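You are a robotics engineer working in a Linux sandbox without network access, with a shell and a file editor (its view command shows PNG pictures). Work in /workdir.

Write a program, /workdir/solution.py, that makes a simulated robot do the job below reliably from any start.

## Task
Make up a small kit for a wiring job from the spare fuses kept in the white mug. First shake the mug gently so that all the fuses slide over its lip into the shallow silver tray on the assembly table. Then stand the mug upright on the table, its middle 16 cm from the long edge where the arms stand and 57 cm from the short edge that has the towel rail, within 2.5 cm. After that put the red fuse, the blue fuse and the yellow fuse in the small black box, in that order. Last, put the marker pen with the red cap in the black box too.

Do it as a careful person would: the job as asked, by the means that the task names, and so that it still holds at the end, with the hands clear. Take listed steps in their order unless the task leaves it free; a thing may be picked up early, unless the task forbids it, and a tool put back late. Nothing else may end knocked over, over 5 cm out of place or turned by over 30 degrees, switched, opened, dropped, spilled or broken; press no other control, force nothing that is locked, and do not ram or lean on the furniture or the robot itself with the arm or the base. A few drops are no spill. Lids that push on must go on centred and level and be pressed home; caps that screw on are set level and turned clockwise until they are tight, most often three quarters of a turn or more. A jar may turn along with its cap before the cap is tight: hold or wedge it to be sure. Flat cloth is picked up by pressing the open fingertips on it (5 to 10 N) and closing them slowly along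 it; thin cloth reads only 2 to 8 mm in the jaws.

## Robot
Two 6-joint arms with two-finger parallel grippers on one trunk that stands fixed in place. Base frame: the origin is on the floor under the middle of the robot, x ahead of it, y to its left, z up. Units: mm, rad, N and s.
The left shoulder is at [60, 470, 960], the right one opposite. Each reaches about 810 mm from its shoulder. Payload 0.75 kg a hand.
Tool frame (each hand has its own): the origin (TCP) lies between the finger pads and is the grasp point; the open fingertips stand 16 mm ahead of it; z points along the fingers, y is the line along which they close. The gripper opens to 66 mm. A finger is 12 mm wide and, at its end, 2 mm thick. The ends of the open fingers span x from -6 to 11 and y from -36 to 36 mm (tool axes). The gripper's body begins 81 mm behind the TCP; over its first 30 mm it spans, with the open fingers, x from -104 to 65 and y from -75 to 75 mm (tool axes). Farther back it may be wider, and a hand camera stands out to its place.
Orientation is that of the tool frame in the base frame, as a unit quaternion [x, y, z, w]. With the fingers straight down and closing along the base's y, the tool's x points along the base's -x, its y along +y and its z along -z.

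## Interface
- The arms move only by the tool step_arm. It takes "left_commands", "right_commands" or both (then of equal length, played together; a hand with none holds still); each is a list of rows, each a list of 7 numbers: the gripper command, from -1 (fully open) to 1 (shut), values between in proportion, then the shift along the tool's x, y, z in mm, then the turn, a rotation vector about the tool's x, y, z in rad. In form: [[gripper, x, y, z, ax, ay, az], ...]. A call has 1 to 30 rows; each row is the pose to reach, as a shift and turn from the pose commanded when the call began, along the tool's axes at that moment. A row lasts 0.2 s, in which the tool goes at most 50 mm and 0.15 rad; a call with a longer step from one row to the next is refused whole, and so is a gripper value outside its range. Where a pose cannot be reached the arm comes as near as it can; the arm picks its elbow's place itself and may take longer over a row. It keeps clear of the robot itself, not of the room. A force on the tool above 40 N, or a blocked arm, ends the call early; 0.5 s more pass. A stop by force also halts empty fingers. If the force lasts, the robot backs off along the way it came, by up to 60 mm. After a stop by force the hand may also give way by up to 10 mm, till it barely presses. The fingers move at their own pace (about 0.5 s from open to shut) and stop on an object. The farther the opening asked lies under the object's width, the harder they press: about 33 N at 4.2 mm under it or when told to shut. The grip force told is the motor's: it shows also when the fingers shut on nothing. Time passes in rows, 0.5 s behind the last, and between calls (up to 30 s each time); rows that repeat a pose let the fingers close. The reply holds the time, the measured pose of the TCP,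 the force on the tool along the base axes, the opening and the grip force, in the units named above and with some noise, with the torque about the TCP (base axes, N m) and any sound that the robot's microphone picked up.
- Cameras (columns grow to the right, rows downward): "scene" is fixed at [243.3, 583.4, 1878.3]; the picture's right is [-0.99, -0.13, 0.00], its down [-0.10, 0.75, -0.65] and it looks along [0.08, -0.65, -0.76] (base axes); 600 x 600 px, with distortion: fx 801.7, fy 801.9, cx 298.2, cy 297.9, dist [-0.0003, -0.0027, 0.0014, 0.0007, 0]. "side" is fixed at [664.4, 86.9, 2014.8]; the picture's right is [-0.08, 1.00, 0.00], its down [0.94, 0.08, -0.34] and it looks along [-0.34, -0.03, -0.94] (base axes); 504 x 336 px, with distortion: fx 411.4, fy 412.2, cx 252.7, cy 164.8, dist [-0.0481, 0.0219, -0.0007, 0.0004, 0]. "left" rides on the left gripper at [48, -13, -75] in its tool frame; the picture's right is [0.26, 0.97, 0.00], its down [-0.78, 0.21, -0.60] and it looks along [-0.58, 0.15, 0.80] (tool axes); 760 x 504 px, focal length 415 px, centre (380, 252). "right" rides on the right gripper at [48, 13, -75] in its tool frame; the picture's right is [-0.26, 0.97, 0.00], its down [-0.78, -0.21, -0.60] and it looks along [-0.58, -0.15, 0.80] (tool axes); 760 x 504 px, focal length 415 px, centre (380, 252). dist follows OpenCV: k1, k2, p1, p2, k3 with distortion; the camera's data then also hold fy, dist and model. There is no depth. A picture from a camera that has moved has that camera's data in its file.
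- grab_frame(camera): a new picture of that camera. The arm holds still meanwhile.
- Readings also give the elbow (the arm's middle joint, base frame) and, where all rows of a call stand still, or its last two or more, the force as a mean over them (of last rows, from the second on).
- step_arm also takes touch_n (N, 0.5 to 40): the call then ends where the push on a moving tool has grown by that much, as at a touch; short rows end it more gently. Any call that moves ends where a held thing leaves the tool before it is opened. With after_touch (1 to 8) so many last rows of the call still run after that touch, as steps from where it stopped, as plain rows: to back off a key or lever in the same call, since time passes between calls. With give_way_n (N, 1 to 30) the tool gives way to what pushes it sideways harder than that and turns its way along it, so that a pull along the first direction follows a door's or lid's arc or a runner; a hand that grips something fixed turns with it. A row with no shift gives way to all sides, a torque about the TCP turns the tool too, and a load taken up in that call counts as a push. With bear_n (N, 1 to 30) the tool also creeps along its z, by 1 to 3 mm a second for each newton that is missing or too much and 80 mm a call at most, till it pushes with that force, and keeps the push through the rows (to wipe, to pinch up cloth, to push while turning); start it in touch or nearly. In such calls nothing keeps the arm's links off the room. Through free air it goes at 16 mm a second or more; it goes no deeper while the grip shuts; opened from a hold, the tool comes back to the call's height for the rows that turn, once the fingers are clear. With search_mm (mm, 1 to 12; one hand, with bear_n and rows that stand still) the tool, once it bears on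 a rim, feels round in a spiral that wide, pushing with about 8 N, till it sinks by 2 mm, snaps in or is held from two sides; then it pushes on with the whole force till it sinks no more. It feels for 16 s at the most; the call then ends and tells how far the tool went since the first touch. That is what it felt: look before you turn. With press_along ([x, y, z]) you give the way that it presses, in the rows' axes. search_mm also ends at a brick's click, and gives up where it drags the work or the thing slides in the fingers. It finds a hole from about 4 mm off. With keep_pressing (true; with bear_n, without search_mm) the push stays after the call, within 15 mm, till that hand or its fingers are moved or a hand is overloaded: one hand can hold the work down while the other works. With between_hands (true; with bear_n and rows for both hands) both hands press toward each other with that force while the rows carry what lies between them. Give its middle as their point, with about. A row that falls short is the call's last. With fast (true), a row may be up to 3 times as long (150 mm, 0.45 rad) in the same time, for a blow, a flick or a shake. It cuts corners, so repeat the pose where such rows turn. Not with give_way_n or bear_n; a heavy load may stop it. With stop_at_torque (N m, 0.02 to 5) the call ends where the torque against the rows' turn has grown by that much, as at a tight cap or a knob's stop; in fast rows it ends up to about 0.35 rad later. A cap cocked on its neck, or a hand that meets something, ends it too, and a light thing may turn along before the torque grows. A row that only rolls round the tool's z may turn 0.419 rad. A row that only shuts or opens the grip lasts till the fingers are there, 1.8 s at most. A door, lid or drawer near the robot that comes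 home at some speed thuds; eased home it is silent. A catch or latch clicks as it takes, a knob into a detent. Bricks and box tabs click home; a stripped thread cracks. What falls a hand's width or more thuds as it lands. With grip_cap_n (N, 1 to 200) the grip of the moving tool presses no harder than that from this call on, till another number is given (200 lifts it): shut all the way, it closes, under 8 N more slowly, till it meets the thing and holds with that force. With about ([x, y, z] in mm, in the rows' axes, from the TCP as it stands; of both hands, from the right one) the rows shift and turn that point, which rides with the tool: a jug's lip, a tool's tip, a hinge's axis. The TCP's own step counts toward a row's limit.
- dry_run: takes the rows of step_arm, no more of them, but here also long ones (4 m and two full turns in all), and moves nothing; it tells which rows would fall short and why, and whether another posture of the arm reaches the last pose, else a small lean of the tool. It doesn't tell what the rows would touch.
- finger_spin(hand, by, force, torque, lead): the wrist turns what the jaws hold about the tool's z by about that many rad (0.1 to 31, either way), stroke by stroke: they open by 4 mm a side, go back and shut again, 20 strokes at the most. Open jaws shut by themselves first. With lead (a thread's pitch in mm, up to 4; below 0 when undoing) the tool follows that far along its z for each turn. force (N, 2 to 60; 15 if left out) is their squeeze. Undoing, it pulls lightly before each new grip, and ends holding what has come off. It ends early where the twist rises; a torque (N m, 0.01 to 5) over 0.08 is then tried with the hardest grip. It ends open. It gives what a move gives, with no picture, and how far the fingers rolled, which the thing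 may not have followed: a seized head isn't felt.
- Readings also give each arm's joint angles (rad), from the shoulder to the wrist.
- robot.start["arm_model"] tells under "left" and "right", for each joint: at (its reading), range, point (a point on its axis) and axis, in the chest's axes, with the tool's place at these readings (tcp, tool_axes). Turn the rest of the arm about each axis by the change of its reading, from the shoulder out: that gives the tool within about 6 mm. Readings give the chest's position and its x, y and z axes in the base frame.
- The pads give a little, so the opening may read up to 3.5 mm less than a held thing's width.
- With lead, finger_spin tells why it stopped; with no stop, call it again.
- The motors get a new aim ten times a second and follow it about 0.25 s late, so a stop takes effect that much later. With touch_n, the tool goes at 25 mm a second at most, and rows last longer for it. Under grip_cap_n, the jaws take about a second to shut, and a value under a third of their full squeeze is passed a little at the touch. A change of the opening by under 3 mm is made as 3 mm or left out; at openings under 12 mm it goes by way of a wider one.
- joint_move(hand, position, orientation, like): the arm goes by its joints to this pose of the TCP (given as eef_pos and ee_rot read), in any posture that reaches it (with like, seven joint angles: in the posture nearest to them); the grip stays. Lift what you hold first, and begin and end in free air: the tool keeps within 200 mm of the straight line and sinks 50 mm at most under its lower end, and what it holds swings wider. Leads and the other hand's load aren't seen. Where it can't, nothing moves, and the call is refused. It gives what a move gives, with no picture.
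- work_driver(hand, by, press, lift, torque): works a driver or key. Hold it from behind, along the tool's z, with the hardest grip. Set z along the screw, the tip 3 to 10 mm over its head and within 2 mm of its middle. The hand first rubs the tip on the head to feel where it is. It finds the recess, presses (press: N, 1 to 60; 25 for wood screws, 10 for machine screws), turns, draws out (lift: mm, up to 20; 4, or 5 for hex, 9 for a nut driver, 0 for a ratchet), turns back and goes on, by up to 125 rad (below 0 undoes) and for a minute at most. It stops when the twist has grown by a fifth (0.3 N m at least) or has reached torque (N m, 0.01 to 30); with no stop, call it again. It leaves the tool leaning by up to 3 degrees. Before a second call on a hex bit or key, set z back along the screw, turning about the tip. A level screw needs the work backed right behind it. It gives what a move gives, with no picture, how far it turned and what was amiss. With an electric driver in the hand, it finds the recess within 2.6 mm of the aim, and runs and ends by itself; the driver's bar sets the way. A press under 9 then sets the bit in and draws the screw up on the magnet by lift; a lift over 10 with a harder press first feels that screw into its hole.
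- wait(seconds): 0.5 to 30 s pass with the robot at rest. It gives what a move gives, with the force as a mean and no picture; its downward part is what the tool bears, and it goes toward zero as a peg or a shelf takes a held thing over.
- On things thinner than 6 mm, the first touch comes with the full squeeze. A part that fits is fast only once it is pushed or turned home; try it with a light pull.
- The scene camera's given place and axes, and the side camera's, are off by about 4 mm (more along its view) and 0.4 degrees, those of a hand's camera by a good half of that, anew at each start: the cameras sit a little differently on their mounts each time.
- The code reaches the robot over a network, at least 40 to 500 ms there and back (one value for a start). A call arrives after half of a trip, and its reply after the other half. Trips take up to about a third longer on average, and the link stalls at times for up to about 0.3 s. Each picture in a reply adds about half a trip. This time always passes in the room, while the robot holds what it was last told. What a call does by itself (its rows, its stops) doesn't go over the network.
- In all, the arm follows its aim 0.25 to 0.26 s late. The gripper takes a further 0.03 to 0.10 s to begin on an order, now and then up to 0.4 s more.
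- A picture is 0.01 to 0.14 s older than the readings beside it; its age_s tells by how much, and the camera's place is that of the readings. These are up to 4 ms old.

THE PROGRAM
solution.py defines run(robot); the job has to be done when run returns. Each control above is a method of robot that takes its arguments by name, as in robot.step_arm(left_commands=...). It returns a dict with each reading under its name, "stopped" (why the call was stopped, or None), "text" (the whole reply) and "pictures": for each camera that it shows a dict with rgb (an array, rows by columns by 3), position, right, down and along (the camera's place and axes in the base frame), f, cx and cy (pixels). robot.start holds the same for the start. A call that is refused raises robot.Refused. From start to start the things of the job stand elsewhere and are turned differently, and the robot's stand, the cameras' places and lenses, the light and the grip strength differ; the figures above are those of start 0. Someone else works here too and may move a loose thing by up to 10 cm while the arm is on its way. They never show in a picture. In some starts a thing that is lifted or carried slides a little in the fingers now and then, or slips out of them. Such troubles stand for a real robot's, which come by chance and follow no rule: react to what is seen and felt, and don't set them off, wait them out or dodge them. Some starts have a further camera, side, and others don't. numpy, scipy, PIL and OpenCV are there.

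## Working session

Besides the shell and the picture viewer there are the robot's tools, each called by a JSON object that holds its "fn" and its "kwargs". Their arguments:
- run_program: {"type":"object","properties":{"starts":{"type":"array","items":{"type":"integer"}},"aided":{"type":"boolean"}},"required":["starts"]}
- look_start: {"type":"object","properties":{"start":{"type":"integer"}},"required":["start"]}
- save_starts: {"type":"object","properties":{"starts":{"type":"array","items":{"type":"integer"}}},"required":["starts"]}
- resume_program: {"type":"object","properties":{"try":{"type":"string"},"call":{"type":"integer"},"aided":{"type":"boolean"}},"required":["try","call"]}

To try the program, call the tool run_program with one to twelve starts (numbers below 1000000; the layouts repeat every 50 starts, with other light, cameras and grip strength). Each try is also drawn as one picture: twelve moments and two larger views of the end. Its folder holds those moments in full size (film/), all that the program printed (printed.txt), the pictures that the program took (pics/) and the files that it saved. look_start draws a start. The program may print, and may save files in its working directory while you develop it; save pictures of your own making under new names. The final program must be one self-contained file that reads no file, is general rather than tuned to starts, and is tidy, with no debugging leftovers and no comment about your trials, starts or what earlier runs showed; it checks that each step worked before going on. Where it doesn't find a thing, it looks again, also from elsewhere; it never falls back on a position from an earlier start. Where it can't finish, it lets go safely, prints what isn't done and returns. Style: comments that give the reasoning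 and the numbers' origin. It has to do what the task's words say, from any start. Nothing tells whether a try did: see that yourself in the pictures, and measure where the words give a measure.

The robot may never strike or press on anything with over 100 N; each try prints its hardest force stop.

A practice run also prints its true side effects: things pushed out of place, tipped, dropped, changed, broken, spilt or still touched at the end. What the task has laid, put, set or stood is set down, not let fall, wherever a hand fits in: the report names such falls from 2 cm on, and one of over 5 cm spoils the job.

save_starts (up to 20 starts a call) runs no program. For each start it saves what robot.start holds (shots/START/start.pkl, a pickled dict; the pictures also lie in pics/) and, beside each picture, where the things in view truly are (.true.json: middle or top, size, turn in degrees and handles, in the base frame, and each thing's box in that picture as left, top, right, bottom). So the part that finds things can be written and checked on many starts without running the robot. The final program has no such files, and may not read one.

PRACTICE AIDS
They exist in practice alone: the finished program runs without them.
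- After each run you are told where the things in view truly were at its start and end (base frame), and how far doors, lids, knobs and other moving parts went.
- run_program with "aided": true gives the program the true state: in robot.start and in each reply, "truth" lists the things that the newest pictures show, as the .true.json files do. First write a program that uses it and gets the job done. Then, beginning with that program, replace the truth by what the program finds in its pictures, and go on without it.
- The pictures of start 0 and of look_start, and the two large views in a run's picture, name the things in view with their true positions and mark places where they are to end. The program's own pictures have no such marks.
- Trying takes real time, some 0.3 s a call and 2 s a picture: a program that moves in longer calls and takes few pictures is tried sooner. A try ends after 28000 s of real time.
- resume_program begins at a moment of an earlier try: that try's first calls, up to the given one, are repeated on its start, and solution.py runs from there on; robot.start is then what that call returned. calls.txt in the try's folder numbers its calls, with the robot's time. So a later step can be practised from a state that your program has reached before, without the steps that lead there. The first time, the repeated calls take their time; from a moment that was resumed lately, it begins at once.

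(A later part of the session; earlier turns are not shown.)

```bash
cd /workdir && cat src/10_geometry.py; cat dev/build.sh; cat dev/spy.py; cat dev/ev.sh; cat dev/t_st.py
```

```text
# ---------------------------------------------------------------------------------- geometry

UP = np.array([0.0, 0.0, 1.0])
DEGREE = np.pi / 180
RANDOM = np.random.default_rng(0)

TABLE = 920.0                                 # height of the table's top
TRAY_SIZE = np.array([160.0, 110.0, 30.0])
BOX_SIZE = np.array([130.0, 120.0, 55.0])
WALL, FLOOR = 3.5, 4.0                        # thickness, in both the tray and the box
MUG_RADIUS, MUG_HEIGHT = 39.0, 95.0
PEN_SIZE = np.array([135.0, 18.0, 18.0])
FUSE_BODY = np.array([29.0, 20.0, 8.0])       # the two blades stand out along its +y
BLADE = 12.0
# Centre line of the mug's handle, which defines the mug's +x.
HANDLE = np.array([(r, 0, z) for r, z in (
    (40, 79.5), (48, 80.3), (56, 78), (63.3, 73.3), (68.7, 66.6), (71.7, 58.5), (72, 50),
    (69.6, 42), (65.6, 35.2), (61, 29), (55.5, 23.2), (48.6, 18), (40, 14.5))])

# A box with its upright edges rounded by `radius`. Coming nearer than `margin` costs, and a touch
# costs `weight`. Throughout the planning, a cost of 1 is a blemish and one of 10 is a real risk.
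Solid = namedtuple("Solid", "middle half margin weight radius axes", defaults=(0, 0, 0, np.eye(3)))


def rot(vector):
    """Rotation matrices of rotation vectors."""
    return Rotation.from_rotvec(vector).as_matrix()


def rotvec(matrix):
    return Rotation.from_matrix(matrix).as_rotvec()


def flat(angle):
    """Level unit vectors with these headings."""
    return np.stack([np.cos(angle), np.sin(angle), 0.0 * angle], axis=-1)


def heading_of(vector):
    return np.arctan2(vector[..., 1], vector[..., 0])


def length(vector):
    return np.linalg.norm(vector, axis=-1)


def ramp(value, low, high):
    """0 at `low`, 1 at `high`, and constant beyond."""
    return np.clip((value - low) / (high - low), 0, 1)


def wrap(angle, period=2 * np.pi):
    return (angle + period / 2) % period - period / 2


def grid(*axes):
    """All combinations of the values, one to a row."""
    return np.stack(np.meshgrid(*axes, indexing="ij"), -1).reshape(-1, len(axes)).astype(float)


def turned(axes, vectors):
    """Each vector turned by its own matrix."""
    return (axes @ np.asarray(vectors, float)[..., None])[..., 0]


def tool_axes(heading, pitch):
    """A tool that points along `heading`, `pitch` under the horizon, and closes level."""
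    return rot(np.multiply.outer(heading, UP)) @ rot(np.multiply.outer(np.pi / 2 + pitch, [0, 1, 0]))


def gap(solid, points):
    """Distance of points from a solid, negative inside."""
    x, y, z = np.moveaxis(abs((points - np.float32(solid.middle)) @ np.float32(solid.axes)) - np.float32(solid.half), -1, 0)
    across = np.hypot(np.maximum(x, 0), np.maximum(y, 0)) + np.minimum(np.maximum(x, y), 0) - solid.radius
    return np.hypot(np.maximum(across, 0), np.maximum(z, 0)) + np.minimum(np.maximum(across, z), 0)


def outline(name):
    """Points on the surface of a thing, in its own frame."""
    if name == "mug":
        return np.array([MUG_RADIUS * flat(a) + z * UP for a in np.arange(12) * np.pi / 6 for z in (0, 48, 95)])
    if name == "pen":
        return np.array([(x, 8.5 * np.sin(a), 8.5 * np.cos(a)) for x in np.linspace(-67, 67, 12) for a in np.arange(6) * np.pi / 3])
    if name == "box":
        return grid((-0.5, 0.5), (-0.5, 0.5), (0, 1)) * BOX_SIZE
    if name == "tray":    # a level cut through it
        return grid(np.linspace(-0.5, 0.5, 11), np.linspace(-0.5, 0.5, 8), [0.4]) * TRAY_SIZE
    return np.vstack([grid((-1, 0, 1), (-1, 0, 1), (-1, 1)) * FUSE_BODY / 2, grid((-11.5, 0, 11.5), [10 + BLADE], (-4, 4))])


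def finger_corners(opening, depths=(0, 42, 58, 72)):
    """Corners of the wedge-shaped fingers at these depths from the tip: [finger, depth, corner, xyz]."""
    sections = []
    for depth in depths:
        back, front = -2.5 - 0.19 * depth, np.interp(depth, (0, 42, 58, 72), (8.9, 17.7, 31, 33))
        inner, outer = 0.04 * depth, 1.2 + 0.37 * min(depth, 64)
        sections.append([[x, opening / 2 + y, 16 - depth]
                         for x, y in ((back, inner), (front, inner), (front, outer), (back, outer))])
    return np.array([sections, sections]) * [[[[1, -1, 1]]], [[[1, 1, 1]]]]
#!/bin/bash
# build.sh [dev]
cd /workdir; cat src/*.py > solution.py; [ "$1" = dev ] && cat dev/spy.py >> solution.py; python -c "import ast;ast.parse(open('/workdir/solution.py').read())" && wc -l solution.py


# ======================= DEV ONLY =======================
import pickle as _pk, time as _tm, builtins as _bi, traceback as _tb
np.set_printoptions(precision=1, suppress=True, linewidth=250)
_S = dict(T={}, depth=0, clock=0, n=0, log=[], txt=None, setbacks=[], ind=0)
def _say(*a):
    if _S['txt'] is None: _S['txt'] = open('log.txt', 'w')
    _bi.print('%6.1f' % _S['clock'], ' ' * _S['ind'], *a, file=_S['txt'], flush=True)
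def print(*a):
    _say('PRINT', *a)
    if a[0] == 'Setback:': _S['setbacks'].append('%.0f' % _S['clock'])
    else: _bi.print(*[str(x)[:50] for x in a], 'setbacks', len(_S['setbacks']))
def _truth(items):
    T = _S['T']; fs = []
    for o in items:
        n = o['name'] if o['name'] != 'parts tray' else ('tray' if o['size'][2] < 40 else 'box')
        n = 'pen' if n == 'marker pen' else n
        if n == 'fuse': fs.append(o); continue
        if n in ('tray', 'box', 'pen', 'mug') and n in T and n not in [a.held for a in _S['job'].arms] and n not in _S.get('was', ()):
            if np.abs(np.subtract(T[n]['centre'], o['centre'])).max() > 3: _say('MOVED', n, T[n]['centre'], T[n]['yaw'], '->', o['centre'], o['yaw'], o['tilt'])
        T[n] = o
    T['fuses'] = fs; _S['was'] = [a.held for a in _S['job'].arms] if 'job' in _S else []
def _true_fit(n, near=None):
    T = _S['T']
    if n == 'corner' and 'assembly table' in T:
        top = T['assembly table']['top']; return Fit(np.array([top[0] - 412, top[1] + 923, 920.]), 0.), 0
    if n in FUSES:
        if not T.get('fuses'): return None
        c = near.place + 6 * near.axes[:, 1]; o = min(T['fuses'], key=lambda o: length(o['centre'] - c))
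        return Fit(np.array(o['centre']) - 6 * near.axes[:, 1], np.radians(o['yaw'])), o['tilt']
    if n not in T: return None
    o = T[n]; a = np.radians(o['yaw']); c = np.array(o['centre'], float)
    if n == 'mug': c -= 19 * flat(a)
    return Fit(np.array([c[0], c[1], c[2] if n == 'pen' else c[2] - o['size'][2] / 2]), a), o['tilt']
class _Spy:
    def __init__(s, r): s.r = r; s.start = r.start; s.Refused = r.Refused; s.calls = 0
    def step_arm(s, **k):
        r = s.r.step_arm(**k); _S['clock'] = r['clock']; s.calls += 1
        h = 'left' if 'left_commands' in k else 'right'
        extra = [l for l in r['text'].split('\n') if not l.startswith(('left', 'right', 'chest', 'clock', 'stopped', 'truth'))]
        _say('.%d' % s.calls, h[0], len(k[h + '_commands']), np.array(r[h + '_eef_pos']), 'F', np.round(r[h + '_contact_force']), 'w', r[h + '_width'], r[h + '_grasp_force'], 'J', np.round(np.array(r[h + '_joint angles'])[[1, 3, 5]] * 100).astype(int), (r['stopped'] or '')[:60], extra or '')
        return r
    def grab_frame(s, camera):
        r = s.r.grab_frame(camera=camera); s.calls += 1
        if 'truth' in r: _truth(r['truth'])
        _say('.%d' % s.calls, 'PIC', camera)
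        return r
def _draw(view, name, fit, path):
    im = np.ascontiguousarray(view.rgb[..., ::-1]).copy()
    cs, _ = cv2.findContours(view.open, cv2.RETR_LIST, cv2.CHAIN_APPROX_SIMPLE); cv2.drawContours(im, cs, -1, (255, 0, 255), 1)
    R = fit.axes; o = fit.place if name in LOOSE else view.pivot + rot(fit.tilt) @ (fit.place - view.pivot)
    for m in SHAPES[name]:
        P = o + R @ m[:3]; t = R @ m[3:6]; c = P - view.eye
        if (R @ m[6:9]) @ c > 0 or m[10]: continue
        s = np.cross(t, c); d = length(s); s /= d; r = m[9]
        P = P + np.cross(t, s) * r * r / d + s * r * np.sqrt(max(0, 1 - r * r / d / d))
        if (P - view.eye) @ view.axes[2] < 5: continue
        a, b = (np.clip(view.pixels(np.array([P - 1.2 * t, P + 1.2 * t])) - 0.5, -3000, 3000) * 16).astype(int)
        cv2.line(im, tuple(a), tuple(b), (0, 255, 0), 1, cv2.LINE_AA, 4)
    cv2.putText(im, path + ' %s q%.2f' % (name, fit.quality), (4, 20), 0, 0.7, (0, 255, 255), 2)
    cv2.imwrite(path + '.jpg', im)
def _wrap_fit(f):
    def g(view, name, *a, **k):
        _S['depth'] += 1; t = _tm.process_time()
        try: fit = f(view, name, *a, **k)
        finally: _S['depth'] -= 1
        if _S['depth'] == 0:
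            if fit is None: _say('   ', f.__name__, name, None); return fit
            _S['n'] += 1; tf = _true_fit(name, fit)
            per = np.pi / 2 if name in FUSES else 2 * np.pi if name == 'mug' else np.pi
            err = 'ERR %s yaw %.1f ttilt %d' % (fit.place - tf[0].place, np.degrees(wrap(fit.heading - tf[0].heading, per)), tf[1]) if tf else ''
            _say('   #%d' % _S['n'], f.__name__, name, fit.place, 'h %.0f' % np.degrees(fit.heading), 'tilt', np.degrees(fit.tilt[:2]), 'q %.2f seen %.2f' % (fit.quality, fit.seen), err, '%.1fs' % (_tm.process_time() - t))
            _draw(view, name, fit, 'f%03d' % _S['n'])
            _S['log'].append(dict(n=_S['n'], f=f.__name__, name=name, png=cv2.imencode('.png', view.rgb)[1] if view is not _S.get('lastview') else None, open=np.packbits(view.open), eye=view.eye, axes=view.axes, focal=view.focal, middle=view.middle,
                                  pivot=view.pivot, on_hand=view.on_hand, fit=tuple(fit), args=[tuple(x) if isinstance(x, tuple) else x for x in a if not callable(x) and not (isinstance(x, np.ndarray) and x.size > 500)], kw={n: tuple(x) if isinstance(x, tuple) else x for n, x in k.items()}, T=dict(_S['T']),
                                  things={n: tuple(x) for n, x in _S['job'].things.items()}))
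            _S['lastview'] = view
        return fit
    return g
refine, search, find_fuse = map(_wrap_fit, (refine, search, find_fuse))
def _short(x):
    if isinstance(x, Arm): return x.side
    if isinstance(x, Plan): return 'Plan(%.1f at %s h %.0f p %.0f open %.0f)' % (x.cost, x.place, np.degrees(heading_of(x.axes[:, 1])) - 90, np.degrees(np.arcsin(np.clip(-x.axes[2, 2], -1, 1))), x.opening)
    if isinstance(x, (View, Fit)): return '_'
    if isinstance(x, (tuple, list)): return ' '.join(map(_short, x))
    if isinstance(x, np.ndarray) and x.ndim > 1: return '[]'
    if isinstance(x, (float, np.floating)): return '%.1f' % x
    return str(x)
def _wrap(cls, n, enter=True):
    f = getattr(cls, n)
    def g(s, *a, **k):
        if enter: _say(n, _short(a))
        _S['ind'] += 1
        try: r = f(s, *a, **k)
        finally: _S['ind'] -= 1
        if r is not None and n not in ('locate', 'view_from'): _say(n, '=', _short(r), ('| off %s' % (s.place - a[0])) if n == 'press' else '')
        if n == 'settle': _say('settled', s.place - a[0], '%.1f' % np.degrees(length(rotvec(s.axes.T @ a[1]))), np.round(s.trail * 1000).astype(int).tolist())
        if n == 'take_mug' or n == 'check_grip' or (n == 'swing_mug'):
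            arm = r if n == 'take_mug' else a[0]
            if arm.held: p, R = arm.load_pose(); _say('   LOAD', arm.held, p + (R @ [19, 0, 47.5] if arm.held == 'mug' else 0), 'tilt %.1f' % np.degrees(np.arccos(R[2, 2])), 'true(last pic)', {k: _S['T'].get(arm.held, {}).get(k) for k in ('centre', 'tilt', 'yaw')})
        if n == 'fuses_in': _say('   TRUE fuses', [(o['centre'], o['yaw'], o['tilt']) for o in _S['T'].get('fuses', [])])
        return r
    setattr(cls, n, g)
for _n in 'recover steer survey locate fuses_in check_grip get_bearings mug_shift take_mug swing_mug set_mug_down pour stand_mug take put draw_out fetch_fuse get_at find_lost slide_tray put_tray_back box_up clear_away'.split(): _wrap(Job, _n)
for _n in 'grasp wall drop fingertip handle pour viewpoint'.split(): _wrap(Planner, _n, False)
for _n in 'press'.split(): _wrap(Arm, _n, False)
_wrap(Arm, 'fold'); _wrap(Job, 'mug_cost', False)
_stays = Job.tray_stays
def _stays2(s, arm, first):
    views = []; look = s.fixed_view
    s.fixed_view = lambda c: (views.append(look(c)), views[-1])[1]
    try: r = _stays(s, arm, first)
    finally: del s.fixed_view
    first = copy(first); first.open = views[0].open; fit = s.things['tray']
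    m = [v.quality(SHAPES['tray'], *pose_of('tray', fit), 1.5) for v in (first, views[0])]
    _S['n'] += 1; _draw(views[0], 'tray', fit, 'f%03d' % _S['n'])
    _say('   #%d' % _S['n'], 'tray_stays', r, 'seen %.2f drop %.2f' % (m[0][1], m[0][0] - m[1][0]), 'true mug', _S['T']['mug']['centre'], _S['T']['mug']['tilt'], 'read', arm.load_pose()[0] + arm.load_pose()[1] @ [19, 0, 47.5], 'fuses', [o['centre'] for o in _S['T']['fuses']])
    return r
Job.tray_stays = _stays2
_init = Job.__init__
def _init2(s, robot): _init(s, robot); _S['job'] = s
Job.__init__ = _init2
_run = run
def run(robot):
    if 'truth' in robot.start: _truth(robot.start['truth'])
    t = _tm.process_time()
    try: _run(_Spy(robot))
    except Exception: _say(_tb.format_exc()); _bi.print(_tb.format_exc()[-400:])
    finally:
        _pk.dump(_S['log'], open('fits.pkl', 'wb'))
        m, c = _true_fit('mug'), _true_fit('corner')
        if m and c: print('RESULT mug axis', (m[0].place - c[0].place - [160, -570, 0])[:2], 'cpu %.0f' % (_tm.process_time() - t))
#!/bin/bash
# ev.sh run [n] : the events of a run
grep -E "PRINT|MOVED| take | draw_out | put |TRUE fuses|press =|heard|take_mug \[|mug_shift =|${3:-ZZZZ}" /workdir/runs/$1/log.txt | sed -E 's/ +/ /g; s/\.0([],)])/\1/g' | cut -c1-${W:-140} | awk '{k=$0; sub(/^ *[0-9.]+ /,"",k); if(k ~ /^TRUE/){ if(k!=p) print; p=k} else print}' | head -${2:-40}
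from rl import *
class R: pass
def job_at(run,n):
    s=int(run.split('start')[1]); r=R(); r.start=pickle.load(open(f'/workdir/shots/{s%50}/start.pkl','rb')); j=Job(r)
    e=[e for e in fits(run) if e['n']==n][0]; j.things=e['things']
    if e['name'] in FUSES: j.things[e['name']]=e['fit']
    for a in j.arms: a.place,a.axes=np.r_[300,a.shoulder[1],TABLE+240],tool_axes(0,np.pi/2); a.at=a.joints(a.place,a.axes)
    return j
def hp(a,p): return 'cost %.1f at %s h %.0f p %.0f open %.0f J %s'%(p.cost,p.place,np.degrees(heading_of(p.axes[:,1]))-90,np.degrees(np.arcsin(-p.axes[2,2])),p.opening,np.round(a.joints(p.place,p.axes)*100))
def gaps(j,a,p,dz=0):
    P=p.place-dz*UP+a.points(p.opening)@p.axes.T; pts=a.points(p.opening)
    for n in ('tray','box','mug','pen','edge'):
        g=np.min([gap(s,P) for s in solids_of(n,*pose_of(n,j.things[n]))],axis=0)
        if g.min()<12: print('    ',n,'%.1f'%g.min(),pts[g.argmin()])
if __name__=='__main__':
    j=job_at('019_start34',61); a=j.right; print(a.shoulder,a.eye); f=j.things['red fuse']
    p=j.planner(a,['red fuse']).fingertip(f,np.array([-5.8,-29.4,0])); print(hp(a,p)); gaps(j,a,p)
    p=j.planner(a).grasp('red fuse',f); print(hp(a,p)); gaps(j,a,p)
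```

```bash
cd /workdir && cat src/20_vision.py
```

```text
# ------------------------------------------------------------------------- matching outlines

# What a mark on a shape asks of its pixel: an edge, or a colour. A negative kind asks for its absence.
EDGE, DARK, WHITE, WARM, RED, BLUE, YELLOW = range(7)
FUSES = {"red fuse": RED, "blue fuse": BLUE, "yellow fuse": YELLOW}    # in the task's order
LOOSE = (*FUSES, "pen")                       # these may lie any way; the rest stand upright
BINS = 12                                     # edge directions are told apart in steps of 15 degrees
NEUTRAL, LIKELY = 0.4, 0.7                    # how well a mark fits on clutter, and on the true thing


class Fit(namedtuple("Fit", "place heading tilt quality seen score", defaults=(0 * UP, 0, 0, 0))):
    """A shape found in a view, with how well the marks in view fit (0 to 1), their share of all
    marks, and both as one score. The tilt (a rotation vector) is a fuse's or the pen's own; for a
    thing that stands on the table it is the camera's error."""

    @property
    def axes(self):
        return rot(self.tilt) @ rot(self.heading * UP)


def line(points, spacing=8.0, radius=0.0, facing=(0, 0, 0), kind=EDGE, weight=1.0):
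    """Marks along a polyline, as rows of point, tangent, facing, radius, kind and weight."""
    points = np.array(points, float)
    steps = length(np.diff(points, axis=0))
    ends = np.r_[0, np.cumsum(steps)]
    count = max(1, round(ends[-1] / spacing))
    marks = []
    for along in (np.arange(count) + 0.5) * ends[-1] / count:
        i = np.searchsorted(ends, along) - 1
        tangent = (points[i + 1] - points[i]) / steps[i]
        marks.append([*(points[i] + tangent * (along - ends[i])), *tangent, *facing, radius, kind, weight])
    return np.array(marks)


def tube(points, radius, spacing=8.0, **more):
    """Both outlines of a round bar."""
    return np.vstack([line(points, spacing, side * radius, **more) for side in (-1, 1)])


def ring(radius, height, count=24, outward=False, **more):
    """A level circle; one that faces outward shows on its near side only."""
    marks = line([radius * flat(a) + height * UP for a in np.linspace(0, 2 * np.pi, 5 * count + 1)],
                 2 * np.pi * radius / count, **more)
    marks[:, 6:8] = outward * marks[:, :2] / radius
    return marks


def open_box(size):
    """Rim, foot and floor edges of a tray; the lower ones show from one side only."""
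    marks = []
    for quarter in range(4):
        out, along = flat(quarter * np.pi / 2), flat((quarter + 1) * np.pi / 2)
        half = (abs(along) @ size / 2 - WALL) * along
        for inset, height, facing, weight in ((0, size[2], 0, 1), (WALL, size[2], 0, 1),
                                              (0, 0, 1, 0.5), (WALL, FLOOR, -1, 0.5)):
            middle = (abs(out) @ size / 2 - inset) * out + height * UP
            marks.append(line([middle - half, middle + half], 14, facing=facing * out, weight=weight))
    return np.vstack(marks)


def fuse_shape(colour):
    """The chamfered slab shows the outer outline of a round bar laid along its rim, with its colour
    just inside that and not outside. The label's edge shows on the face toward the camera."""
    x, y, _ = FUSE_BODY / 2 - 4.1
    rim = np.array([(x, y, 0), (x, -y, 0), (-x, -y, 0), (-x, y, 0), (x, y, 0)])
    marks = [line(rim, 2.5, 3.9), line(rim, 2.5, 2.2, kind=colour, weight=0.6), line(rim, 2.5, 5.5, kind=-colour, weight=0.6)]
    for face, x in ((UP, -11.8), (-UP, 4.1)):
        blade = [(x, 13, 0), (x, 10 + BLADE, 0), (x + 7.7, 10 + BLADE, 0), (x + 7.7, 13, 0)]
        marks += [line(rim + 4 * face + 0.5 * np.sign(rim), 4, facing=face, weight=0.5),
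                  line(blade[:2], 3, weight=0.5), line(blade[2:], 3, weight=0.5),
                  line(blade[1:3], 3, facing=UP), line(blade[1:3], 3, facing=-UP)]
    return np.vstack(marks)


def pen_shape():
    """From its +x end: the red cap, a black band, the white barrel and a short red plug."""
    bands = [line([(x, radius * np.sin(a), radius * np.cos(a)) for a in np.linspace(-1, 1, 7)], 4)
             for x, radius in ((67, 7.5), (21, 9), (17.5, 8.5), (-60, 8.3), (-67, 7))]
    return np.vstack([*bands, tube([(22, 0, 0), (64, 0, 0)], 9, 6), tube([(-60, 0, 0), (18, 0, 0)], 8.3, weight=0.7),
                      line([(25, 0, 8), (63, 0, 8)], kind=RED, weight=3),
                      tube([(26, 0, 0), (64, 0, 0)], 15, 20, kind=-RED),
                      line([(-64, 0, 7), (-63, 0, 7)], kind=RED, weight=2),
                      line([(-54, 0, 8), (14, 0, 8)], 12, kind=WHITE, weight=1.5)])


SHAPES = {
    **{name: fuse_shape(colour) for name, colour in FUSES.items()},
    "tray": open_box(TRAY_SIZE),
    "box": np.vstack([open_box(BOX_SIZE), ring(45, 50, 12, kind=DARK, weight=2)]),
    "mug": np.vstack([ring(39.5, 95), ring(35.3, 94.5, weight=0.5), ring(38, 2, outward=True),
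                      tube([(0, 0, 5), (0, 0, 85)], MUG_RADIUS, 7), tube(HANDLE, 4.5, 6),
                      line(HANDLE, kind=WHITE), ring(37, 94, 12, kind=WHITE, weight=2)]),
    "pen": pen_shape(),
    # The table lies toward +x of its long edge and toward -y of the short edge with the towel rail.
    # Its top is warmer in colour than the floor.
    "edge": line([(0, -500, 0), (0, 500, 0)]),
    "corner": np.vstack([line([(0, -200, 0), (0, 0, 0), (200, 0, 0)], 5),
                         line([(15, -200, 0), (15, -15, 0), (100, -15, 0)], 10, kind=WARM),
                         line([(-30, -200, 0), (-30, 15, 0), (25, 15, 0)], 10, kind=-WARM)]),
}


class View:
    """A picture with its camera, prepared for matching shapes against it."""

    def __init__(self, picture, hand=None):
        """`hand` is the TCP, the axes and the opening of the hand that carries the camera."""
        self.rgb = np.ascontiguousarray(picture["rgb"])
        self.eye = np.array(picture["position"], float)
        self.axes = np.array([picture["right"], picture["down"], picture["along"]], float)
        self.focal = np.array([picture["f"], picture.get("fy", picture["f"])], np.float32)
        self.middle = np.array([picture["cx"], picture["cy"]], np.float32)
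        if "dist" in picture:
            lens = np.vstack([np.c_[np.diag(self.focal), self.middle], UP])
            self.rgb = cv2.undistort(self.rgb, lens, np.array(picture["dist"], float))
        self.open = np.zeros(self.rgb.shape[:2], np.uint8)
        self.open[2:-2, 2:-2] = 1
        self.on_hand, self.pivot = bool(hand), hand[0] if hand else self.eye
        for finger in finger_corners(hand[2]) if hand else ():
            for i in range(3):
                self.cover(self.pivot + finger[i:i + 2].reshape(-1, 3) @ hand[1].T)
        # In logarithms, contrasts and colours don't depend on the brightness; 12 keeps grain down.
        self.logs = np.log(cv2.GaussianBlur(self.rgb.astype(np.float32), (0, 0), 0.8) + 12)
        self.gaps = self.edge_gaps()
        red, green, blue = np.moveaxis(self.logs, 2, 0)
        light = np.exp(self.logs.mean(axis=2)) - 12
        cast = max(np.median(blue - red), -0.1)    # the blue fuse is dull enough for it to matter
        self.colours = np.array([
            0 * light, ramp(light, 95, 55), ramp(light, 100, 160) * ramp(np.ptp(self.logs, axis=2), 0.45, 0.25),
            ramp(red - blue, -0.25, 0.5), ramp(red - green - abs(green - blue), 0.2, 0.65),
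            ramp(blue - red - cast, 0.14, 0.42), ramp(green - blue, 0.35, 0.8)])

    def pixels(self, points):
        seen = (points - self.eye) @ self.axes.T
        return seen[..., :2] / np.maximum(seen[..., 2:], 1) * self.focal + self.middle

    def on_level(self, pixels, height):
        """The points at this height that show at these pixels."""
        rays = np.c_[(pixels - self.middle) / self.focal, np.ones(len(pixels))] @ self.axes
        return self.eye + rays * (height - self.eye[2]) / np.minimum(rays[:, 2:], -1e-3)

    def level(self, tilt):
        """Takes a tilt error that a fit has shown out of the camera's pose."""
        self.eye, self.axes = self.pivot + rot(-tilt) @ (self.eye - self.pivot), self.axes @ rot(tilt)

    def cover(self, points, margin=5):
        """Marks the outline of these points as hidden."""
        hull = cv2.convexHull(np.clip(self.pixels(points), -8000, 8000).astype(np.int32))
        cv2.fillConvexPoly(self.open, hull, 0)
        cv2.polylines(self.open, [hull], True, 0, 2 * margin)

    def paint_over(self, colour, place):
        """Fills in a fuse's white label from its coloured border. From aside only an L of that shows,
        which is made whole by mirroring it through the middle of its longest chord."""
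        _, patches = cv2.connectedComponents((self.colours[colour] * self.open > 0.6).astype(np.uint8))
        pixels = np.argwhere(patches)[:, ::-1]
        pixels = pixels[length(self.on_level(pixels, place[2]) - place) < 28]
        if len(pixels):
            patch = patches[pixels[:, 1], pixels[:, 0]]
            hull = cv2.convexHull(pixels[patch == np.bincount(patch).argmax()])[:, 0]
            i, j = divmod(length(hull[:, None] - hull).argmax(), len(hull))
            whole = cv2.convexHull(np.vstack([hull, hull[i] + hull[j] - hull]))
            cv2.fillConvexPoly(self.colours[colour], whole if cv2.contourArea(whole) > 1.2 * cv2.contourArea(hull) else hull, 1)

    def edge_gaps(self):
        """For each direction, every pixel's distance to the nearest edge that runs that way."""
        slopes = [cv2.Sobel(self.logs, cv2.CV_32F, *order) for order in ((1, 0), (0, 1))]
        strength = np.hypot(*slopes)
        best = strength.argmax(axis=2)[..., None]
        dx, dy = ((1000 * np.take_along_axis(slope, best, 2)[..., 0]).astype(np.int16) for slope in slopes)
        level = 1000 * max(0.12, 2.5 * np.median(strength.max(axis=2)))    # well over the grain
        edges = (cv2.Canny(dx, dy, 0.6 * level, level, L2gradient=True) > 0) & (self.open > 0)
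        direction = np.arctan2(dx, -dy) * BINS / np.pi
        others = (~edges | (abs(wrap(direction - k, BINS)) > 1) for k in range(BINS))
        return np.array([cv2.distanceTransform(other.astype(np.uint8), cv2.DIST_L2, 3) for other in others])

    def match(self, marks, places, axes, slack, hidden=NEUTRAL):
        """For each pose, how well the marks fit to within `slack` mm, and the share of them in view.
        A mark that something else hides counts as `hidden`."""
        marks = marks.astype(np.float32)
        axes = (self.axes @ axes).astype(np.float32)
        at, tangent, facing = (np.moveaxis(axes @ marks[:, i:i + 3].T, 1, 0) for i in (0, 3, 6))
        origins = ((places - self.eye) @ self.axes.T).astype(np.float32)
        at = at + origins.T[..., None]
        shown = (facing * at).sum(axis=0) <= -0.2 * marks[:, 6:9].any(axis=1) * at[2]    # not edge-on
        kind, weight = marks[:, 10].astype(int), marks[:, 11] / marks[:, 11].sum()
        if marks[:, 9].any():    # move such marks from the bar's axis to where the line of sight grazes it
            radius = np.outer(-np.sign((axes[..., 2] * origins).sum(axis=1)), marks[:, 9])    # from below, sides swap
            side = np.cross(tangent, at, axis=0)
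            square = (side * side).sum(axis=0) + 1
            at = (at + np.cross(tangent, side, axis=0) * radius ** 2 / square
                  + side * radius * np.sqrt(np.maximum(1 - radius ** 2 / square, 0.1) / square))
        depth = np.maximum(at[2], 1)
        x, y = at[0] / depth, at[1] / depth
        rows, columns = self.open.shape
        u = np.clip(x * self.focal[0] + self.middle[0], 0, columns - 1).astype(int)
        v = np.clip(y * self.focal[1] + self.middle[1], 0, rows - 1).astype(int)
        seen = shown & (self.open[v, u] > 0) & (depth > 1)
        direction = np.arctan2(tangent[1] - y * tangent[2], tangent[0] - x * tangent[2])
        gap = self.gaps[np.rint(direction * BINS / np.pi).astype(int) % BINS, v, u]
        fit = np.where(kind == EDGE, 1 / (1 + (gap / (0.7 + slack * self.focal[0] / depth)) ** 2),
                       abs(self.colours[abs(kind), v, u] - (kind < 0)))
        return np.where(seen, fit, np.where(shown, hidden, NEUTRAL)) @ weight, seen @ weight

    def quality(self, marks, place, axes, slack):
        """The same for one pose, counting only the marks in view."""
        (fit,), (seen,) = self.match(marks, place[None], axes[None], slack)
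        return NEUTRAL + (fit - NEUTRAL) / max(seen, 0.1), seen


def climb(score, start, spread, slacks, count=400):
    """Cross-entropy search for the best score near `start`; `spread` holds the first steps as rows."""
    best = start
    for slack in slacks:
        tries = np.vstack([best, start + RANDOM.normal(size=(count, len(spread))) @ spread])
        elite = tries[np.argsort(-score(tries, slack))[:count // 6]]
        best, spread = elite[0], (elite - start) / np.sqrt(len(elite))
        start = elite.mean(axis=0)
    return best


def refine(view, name, guess, shift=10.0, turn=6 * DEGREE, lift=5.0, tilt=2.5 * DEGREE, room=None, rough=False):
    """Fits a shape near `guess`, which may be off by about the amounts given.

    A hand's camera is truly tilted about the TCP, which makes standing things seem to lean. That
    tilt is fitted along, and the place returned is where the TCP must read to be at the thing.
    Fuses and the pen may truly lean; a fuse stays within its `room`, and hardly higher than on
    another. A `rough` guess comes from a search: it is only climbed from, and counts as more
    likely to lie flat than to lean as guessed.
    """
    marks, loose, free = SHAPES[name], name in LOOSE, float(view.on_hand)
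    pivot, likely_tilt = guess.place if loose else view.pivot, 0 * UP if rough else guess.tilt
    hidden = NEUTRAL if rough and name not in FUSES else LIKELY    # else a partly hidden thing is drawn into view
    start = np.r_[pivot + rot(guess.tilt) @ (guess.place - pivot), guess.heading, guess.tilt[:2]]
    scales = np.array([shift, shift, free * lift, turn, free * tilt, free * tilt])
    spread = np.vstack([np.diag(np.minimum(scales * [1, 1, 1, 1, 1.5, 1.5], [3, 3, 2, 0.15, 0.25, 0.25])),
                        np.r_[free * 0.025 * (guess.place - view.eye), 0, 0, 0]])

    def unpack(tries):
        tilts = tries[:, 4:] @ np.eye(2, 3)
        places = tries[:, :3] if loose else pivot + turned(rot(-tilts), tries[:, :3] - pivot)
        return places, tilts, rot(tilts) @ rot(tries[:, 3:4] * UP)

    def score(tries, slack):
        places, tilts, axes = unpack(tries)
        errors = np.c_[(places - guess.place) / [shift, shift, lift], (tries[:, 3] - guess.heading) / turn,
                       length(tilts - likely_tilt) / tilt * (not (rough and name in FUSES))]
        doubt = np.log1p(errors ** 2 / 2).sum(axis=1)
        if name in FUSES:    # most rest squarely on a face, and some on an edge
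            lean = np.arccos(abs(axes[:, 2]).max(axis=1).clip(0, 1))
            doubt += 2.5 * ramp(lean, 2 * DEGREE, 12 * DEGREE) + 1.25 * (abs(axes[:, 2, 2]) < 0.7)
        if room:
            corners = places[:, None] + outline(name) @ np.swapaxes(axes, 1, 2)
            height = corners[..., 2].min(axis=1) - (room.middle[2] - room.half[2])
            doubt += np.maximum([gap(room, corners).max(axis=1) - 5, -height - 1, (height - FUSE_BODY[2]) / 3], 0).sum(axis=0)
        return view.match(marks, tries[:, :3], axes, slack, hidden)[0] - 0.012 * doubt

    tries = start[None] if rough else start + RANDOM.normal(size=(2000, 6)) * scales
    slacks = np.geomspace(3, 0.5, 16 if free else 8) * (0.5 if name in FUSES else 1)
    tries = tries[np.argsort(-score(tries, slacks[0]))[:4]]
    tries[-1] = start
    tops = np.array([climb(score, one, spread, slacks) for one in tries])
    best = tops[[score(tops, 2 * slacks[-1]).argmax()]]
    places, tilts, axes = unpack(best)
    quality, seen = view.quality(marks, best[0, :3], axes[0], 2 * slacks[-1])
    if name in FUSES:    # they differ in nothing but colour
        quality = min(quality, 0.4 + view.quality(marks[marks[:, 10] > 0], best[0, :3], axes[0], 1)[0])
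    return Fit(places[0], best[0, 3], tilts[0], quality, seen, score(best, 2 * slacks[-1])[0])


def search(view, name, places, headings, tilts=0 * UP, slack=5.0, keep=5, **doubts):
    """Tries a shape at many poses, each a place, a heading and a tilt, and refines the best few."""
    tries = np.c_[places, headings, np.broadcast_to(tilts, places.shape)]
    for step, share in ((5 if len(tries) > 8000 else 1, 0.08), (1, 0.3)):
        scores = [view.match(SHAPES[name][::step], part[:, :3], rot(part[:, 4:]) @ rot(part[:, 3:4] * UP), slack)[0]
                  for part in np.array_split(tries, len(tries) // 2000 + 1)]
        tries = tries[np.argsort(-np.concatenate(scores))[:max(200, int(share * len(tries)))]]
    fits = []
    while len(tries) and len(fits) < keep:
        guess = Fit(tries[0, :3], tries[0, 3], tries[0, 4:])
        fits.append(refine(view, name, guess, 30, 30 * DEGREE, rough=True, **doubts))
        apart = tries - tries[0]
        tries = tries[(length(apart[:, :2]) > 14) | (abs(wrap(apart[:, 3])) > 0.3) | (length(apart[:, 4:]) > 0.3)]
    return max(fits, key=lambda fit: fit.score)


def find_fuse(view, name, room):
    """The fuse of this colour that rests on the floor of `room`, if its colour shows there at all."""
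    floor, (rows, columns) = room.middle[2] - room.half[2], view.open.shape
    pixels = grid(range(0, columns, 3), range(0, rows, 3)).astype(int)
    points = view.on_level(pixels, floor + FUSE_BODY[2])
    colour = (view.colours[FUSES[name]] * view.open)[pixels[:, 1], pixels[:, 0]] * (gap(room, points) < 15)
    strongest = np.argsort(-colour)[:600]
    points, colour = points[strongest], np.maximum(colour[strongest] - 0.4, 0)
    if colour.sum() < 1:
        return None
    near = length(points[:, None] - points) < 20
    middle = np.average(points, axis=0, weights=colour * near[(near @ colour).argmax()])
    view.paint_over(FUSES[name], middle)
    fits = []
    for lean, ways in ((0, 1), (30, 6), (60, 8), (90, 10)):    # from lying flat to standing on edge
        x, y, heading, way = grid(range(-8, 9, 4), range(-8, 9, 4), range(0, 360, 20), np.arange(ways) * 360 / ways).T
        tilts = lean * DEGREE * flat(way * DEGREE)
        lowest = ((rot(tilts) @ rot(np.outer(heading * DEGREE, UP)))[:, 2] @ outline(name).T).min(axis=1, keepdims=True)
        places = view.on_level(view.pixels(middle[None]), floor - lowest) + np.c_[x, y, 0 * x]
        fits.append(search(view, name, places, heading * DEGREE, tilts, 1.5, 3, lift=3.0, tilt=6 * DEGREE, room=room))
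    return max((fit for fit in fits if fit.seen > 0.3), key=lambda fit: fit.score, default=None)


def find_long_edge(view):
    """The table's near edge. The stand has edges along it, but no straight metre lies farther out."""
    tries = grid(np.arange(150, 520, 2), [0], [TABLE], np.arange(-10, 10, 0.25) * DEGREE)
    fit, seen = view.match(SHAPES["edge"], tries[:, :3], rot(tries[:, 3:] * UP), 1.5)
    quality = NEUTRAL + (fit - NEUTRAL) / np.maximum(seen, 0.4)
    quality *= abs(tries[:, 3] - tries[quality.argmax(), 3]) < 0.8 * DEGREE    # they are all parallel
    outermost = tries[quality > 0.72 * quality.max(), 0].max()
    best = np.argmax(quality * (tries[:, 0] > outermost - 12))
    return Fit(tries[best, :3], tries[best, 3], quality=quality[best])


def mount_error(picture, tcp, axes, opening):
    """How far the fingers show from where they should (tool axes), and the score of that fit."""
    marks = []
    for tip, root in finger_corners(opening)[:, :2]:
        marks += [line([tip[0], tip[1]], 2), line([tip[0], root[0]], 4), line([tip[2], root[2]], 4)]
    view, marks = View(picture), np.vstack(marks)

    def score(shifts, slack):
        fit = view.match(marks, tcp + shifts @ axes.T, np.tile(axes, (len(shifts), 1, 1)), slack)[0]
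        return fit - 0.001 * length(shifts) ** 2

    shift = climb(score, np.zeros(3), 2.5 * np.eye(3), np.geomspace(2, 0.2, 10))
    return shift, score(shift[None], 0.3)[0]
```

```bash
cd /workdir && ls runs | tail -15; grep -n -E "swing_mug|MOVED|pour =|tray_stays|\] F " runs/030_start49/log.txt | sed -n 18,60p | cut -c1-170; cat dev/t_pourz.py
```

```text
028_start49
028_start52
029_start44
030_start36
030_start42
030_start44
030_start49
030_start53
030_start54
030_start55
030_start57
030_start58
030_start60
030_start61
030_start70
56:  46.8     .26 r 3 [358.8  73.2 972.4] F [-12. -12.   0.] w 30.0 0.2 J [ 52 146  61]  
58:  48.4    .27 r 4 [359.4  74.  974.2] F [ -9. -10.   1.] w 12.9 20.7 J [ 52 145  62]  
59:  52.1    .28 r 15 [ 357.8   73.3 1019.4] F [  0.   2. -12.] w 10.4 20.7 J [ 47 136  69]  
64:  52.1    swing_mug right [474.7  68.6  -0.    0.    0. ] 12
65:  54.5     .30 r 4 [ 360.6   71.1 1034.4] F [  3.   1. -10.] w 10.4 20.9 J [ 44 130  68]  
69:  54.5   pour = [] 3.3 
70:  54.5   swing_mug right [413.2 -44.1  -0.7   0.2   1.5] 12
71:  59.1    .31 r 18 [ 363.5  -17.9 1078.7] F [13. 14. -7.] w 10.4 21.2 J [ 24 187  92]  
74:  59.1      #13 tray_stays True seen 0.38 drop -0.07 true mug [371.0, -4.0, 1035.0] 81 read [ 367.7   -5.6 1024.7] fuses [[338.0, 3.0, 1005.0], [362.0, 14.0, 1002.0]]
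75:  59.1   swing_mug right [439.  -55.1  -0.7   0.2   1.7] 4
76:  64.2    .33 r 20 [ 410.3  -49.9 1083.6] F [-7. -6. -0.] w 10.1 20.9 J [ 35 183 116]  
79:  64.2      #14 tray_stays True seen 0.25 drop -0.05 true mug [408.0, -28.0, 1043.0] 95 read [ 404.5  -28.  1032.9] fuses [[375.0, -8.0, 1015.0], [396.0, -7.0, 1016.0]
80:  64.2   swing_mug right [413.2 -44.1  -0.7   0.2   1.9] 4
81:  68.3    .35 r 15 [ 392.5  -43.6 1074.1] F [10.  8. -6.] w 10.1 21.2 J [ 36 190 121]  
84:  68.3      #15 tray_stays True seen 0.30 drop 0.01 true mug [385.0, -19.0, 1037.0] 103 read [ 380.7  -18.2 1026.2] fuses [[367.0, -13.0, 1005.0], [395.0, -10.0, 993.0
85:  68.3   swing_mug right [439.  -55.1  -0.7   0.2   2. ] 4
86:  73.2    .37 r 19 [ 436.3  -70.1 1078.5] F [-13.  -6.   1.] w 10.1 21.1 J [ 43 182 131]  
89:  73.2      #16 tray_stays True seen 0.20 drop 0.00 true mug [425.0, -42.0, 1045.0] 110 read [ 420.2  -39.8 1034.9] fuses [[418.0, -43.0, 1009.0], [440.0, -33.0, 997.0
90:  73.2   swing_mug right [413.2 -44.1  -0.7   0.2   2.1] 4
91:  76.3    .39 r 10 [ 423.5  -68.4 1075.8] F [9. 6. 4.] w 10.1 20.7 J [ 44 188 137]  ['the right forearm leant on something, up to 11 N']
94:  76.3      #17 tray_stays True seen 0.24 drop 0.02 true mug [407.0, -37.0, 1047.0] 118 read [ 402.7  -34.8 1036.8] fuses [[480.0, -100.0, 928.0], [468.0, -40.0, 928.0
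95:  76.3   swing_mug right [439.  -55.1  -0.7   0.2   2.3] 4
96:  80.2    .41 r 14 [ 449.8  -86.6 1094. ] F [-8. -1. 13.] w 10.1 20.3 J [ 48 182 145]  ['the right forearm leant on something, up to 24 N']
98:  80.2  pour = False 
101:  80.2    swing_mug right [413.2 -44.1  -0.7   0.2   1.5] 12
102:  83.9     .42 r 15 [ 369.9  -22.4 1050.6] F [  3.   0. -13.] w 10.1 21.6 J [ 29 189  94]  ['the right forearm leant on something, up to 37 N', 'hardest press of base
104:  83.9    swing_mug right [474.7  68.6  -0.    0.    0. ] 12
105:  88.7     .43 r 21 [ 354.9   72.9 1041.8] F [2. 2. 4.] w 10.1 21.0 J [ 43 130  68]  ['hardest press of base, trunk or arm so far: 37 N']
107:  88.7    MOVED box [413.0, -328.0, 947.0] -114.0 -> [427.0, -335.0, 947.0] -111.0 0
112:  91.6    .45 r 6 [ 359.8   72.1 1004.1] F [2. 2. 5.] w 10.1 21.2 J [ 44 142  53]  ['hardest press of base, trunk or arm so far: 37 N']
113:  92.8     .46 r 3 [358.7  72.3 999.7] F [ 3. -0.  3.] w 10.1 21.1 J [ 45 144  52]  ['hardest press of base, trunk or arm so far: 37 N']
114:  94.3     .47 r 4 [357.2  72.  991.2] F [3. 2. 4.] w 10.1 21.0 J [ 46 145  52]  ['hardest press of base, trunk or arm so far: 37 N']
115:  95.5     .48 r 3 [357.7  71.9 982.9] F [-2. -5.  1.] w 10.1 20.7 J [ 47 146  51]  ['hardest press of base, trunk or arm so far: 37 N']
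116:  96.6     .49 r 2 [357.5  72.8 980.6] F [2. 2. 3.] w 10.1 20.5 J [ 47 146  50]  ['hardest press of base, trunk or arm so far: 37 N']
117:  97.8     .50 r 3 [359.2  72.3 976.8] F [3. 1. 5.] w 10.1 21.1 J [ 47 148  48]  ['hardest press of base, trunk or arm so far: 37 N']
118:  98.8     .51 r 2 [359.2  72.4 976.3] F [2. 1. 6.] w 10.1 21.1 J [ 47 148  47]  ['hardest press of base, trunk or arm so far: 37 N']
119:  99.9     .52 r 2 [358.7  72.3 975.4] F [4. 2. 7.] w 10.1 20.3 J [ 47 149  47]  ['hardest press of base, trunk or arm so far: 37 N']
120: 101.5     .53 r 5 [358.9  73.  974.9] F [-10. -14.   5.] w 10.4 21.0 J [ 48 148  48]  ['hardest press of base, trunk or arm so far: 37 N']
121: 103.0     .54 r 4 [358.6  73.8 973.7] F [ 6.  5. 10.] w 10.4 20.9 J [ 48 148  47]  ['hardest press of base, trunk or arm so far: 37 N']
122: 104.0     .55 r 2 [358.6  73.8 973.6] F [ 1.  1. 11.] w 10.6 20.6 J [ 48 148  47]  ['hardest press of base, trunk or arm so far: 37 N']
123: 106.2     .56 r 8 [358.5  74.3 973.9] F [-8. -9. -2.] w 10.6 21.0 J [ 48 148  47]  ['hardest press of base, trunk or arm so far: 37 N']
125: 108.1    .57 r 6 [358.6  74.4 974.2] F [-2. -3. -0.] w 11.2 4.8 J [ 48 148  47]  ['hardest press of base, trunk or arm so far: 37 N']
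126: 109.7    .58 r 4 [358.8  74.6 974.6] F [-6. -6. -1.] w 34.2 0.0 J [ 48 148  47]  ['hardest press of base, trunk or arm so far: 37 N']
import glob,re,numpy as np
for f in sorted(glob.glob('/workdir/runs/02[6-9]_start*/log.txt')+glob.glob('/workdir/runs/03*_start*/log.txt')):
    E=[];arm='';ez=None;T=[];mv=''
    for l in open(f):
        m=re.search(r'take_mug = (\w+)',l)
        if m and not E: arm=m.group(1)
        m=re.search(r'refine mug .* ERR \[([^\]]+)\].*ttilt 0',l)
        if m and not E: ez=np.array(m.group(1).split(),float)
        m=re.search(r'true mug \[([^\]]+)\] (\d+) read \[([^\]]+)\]',l)
        if m: E.append(np.array(m.group(3).split(),float)-np.array(m.group(1).split(','),float)); T.append(int(m.group(2)))
    if E: print(f.split('/')[-2],arm,'grasp err',ez,'pour err',np.round(E[0]),np.round(E[min(4,len(E)-1)]),T[:5])
```

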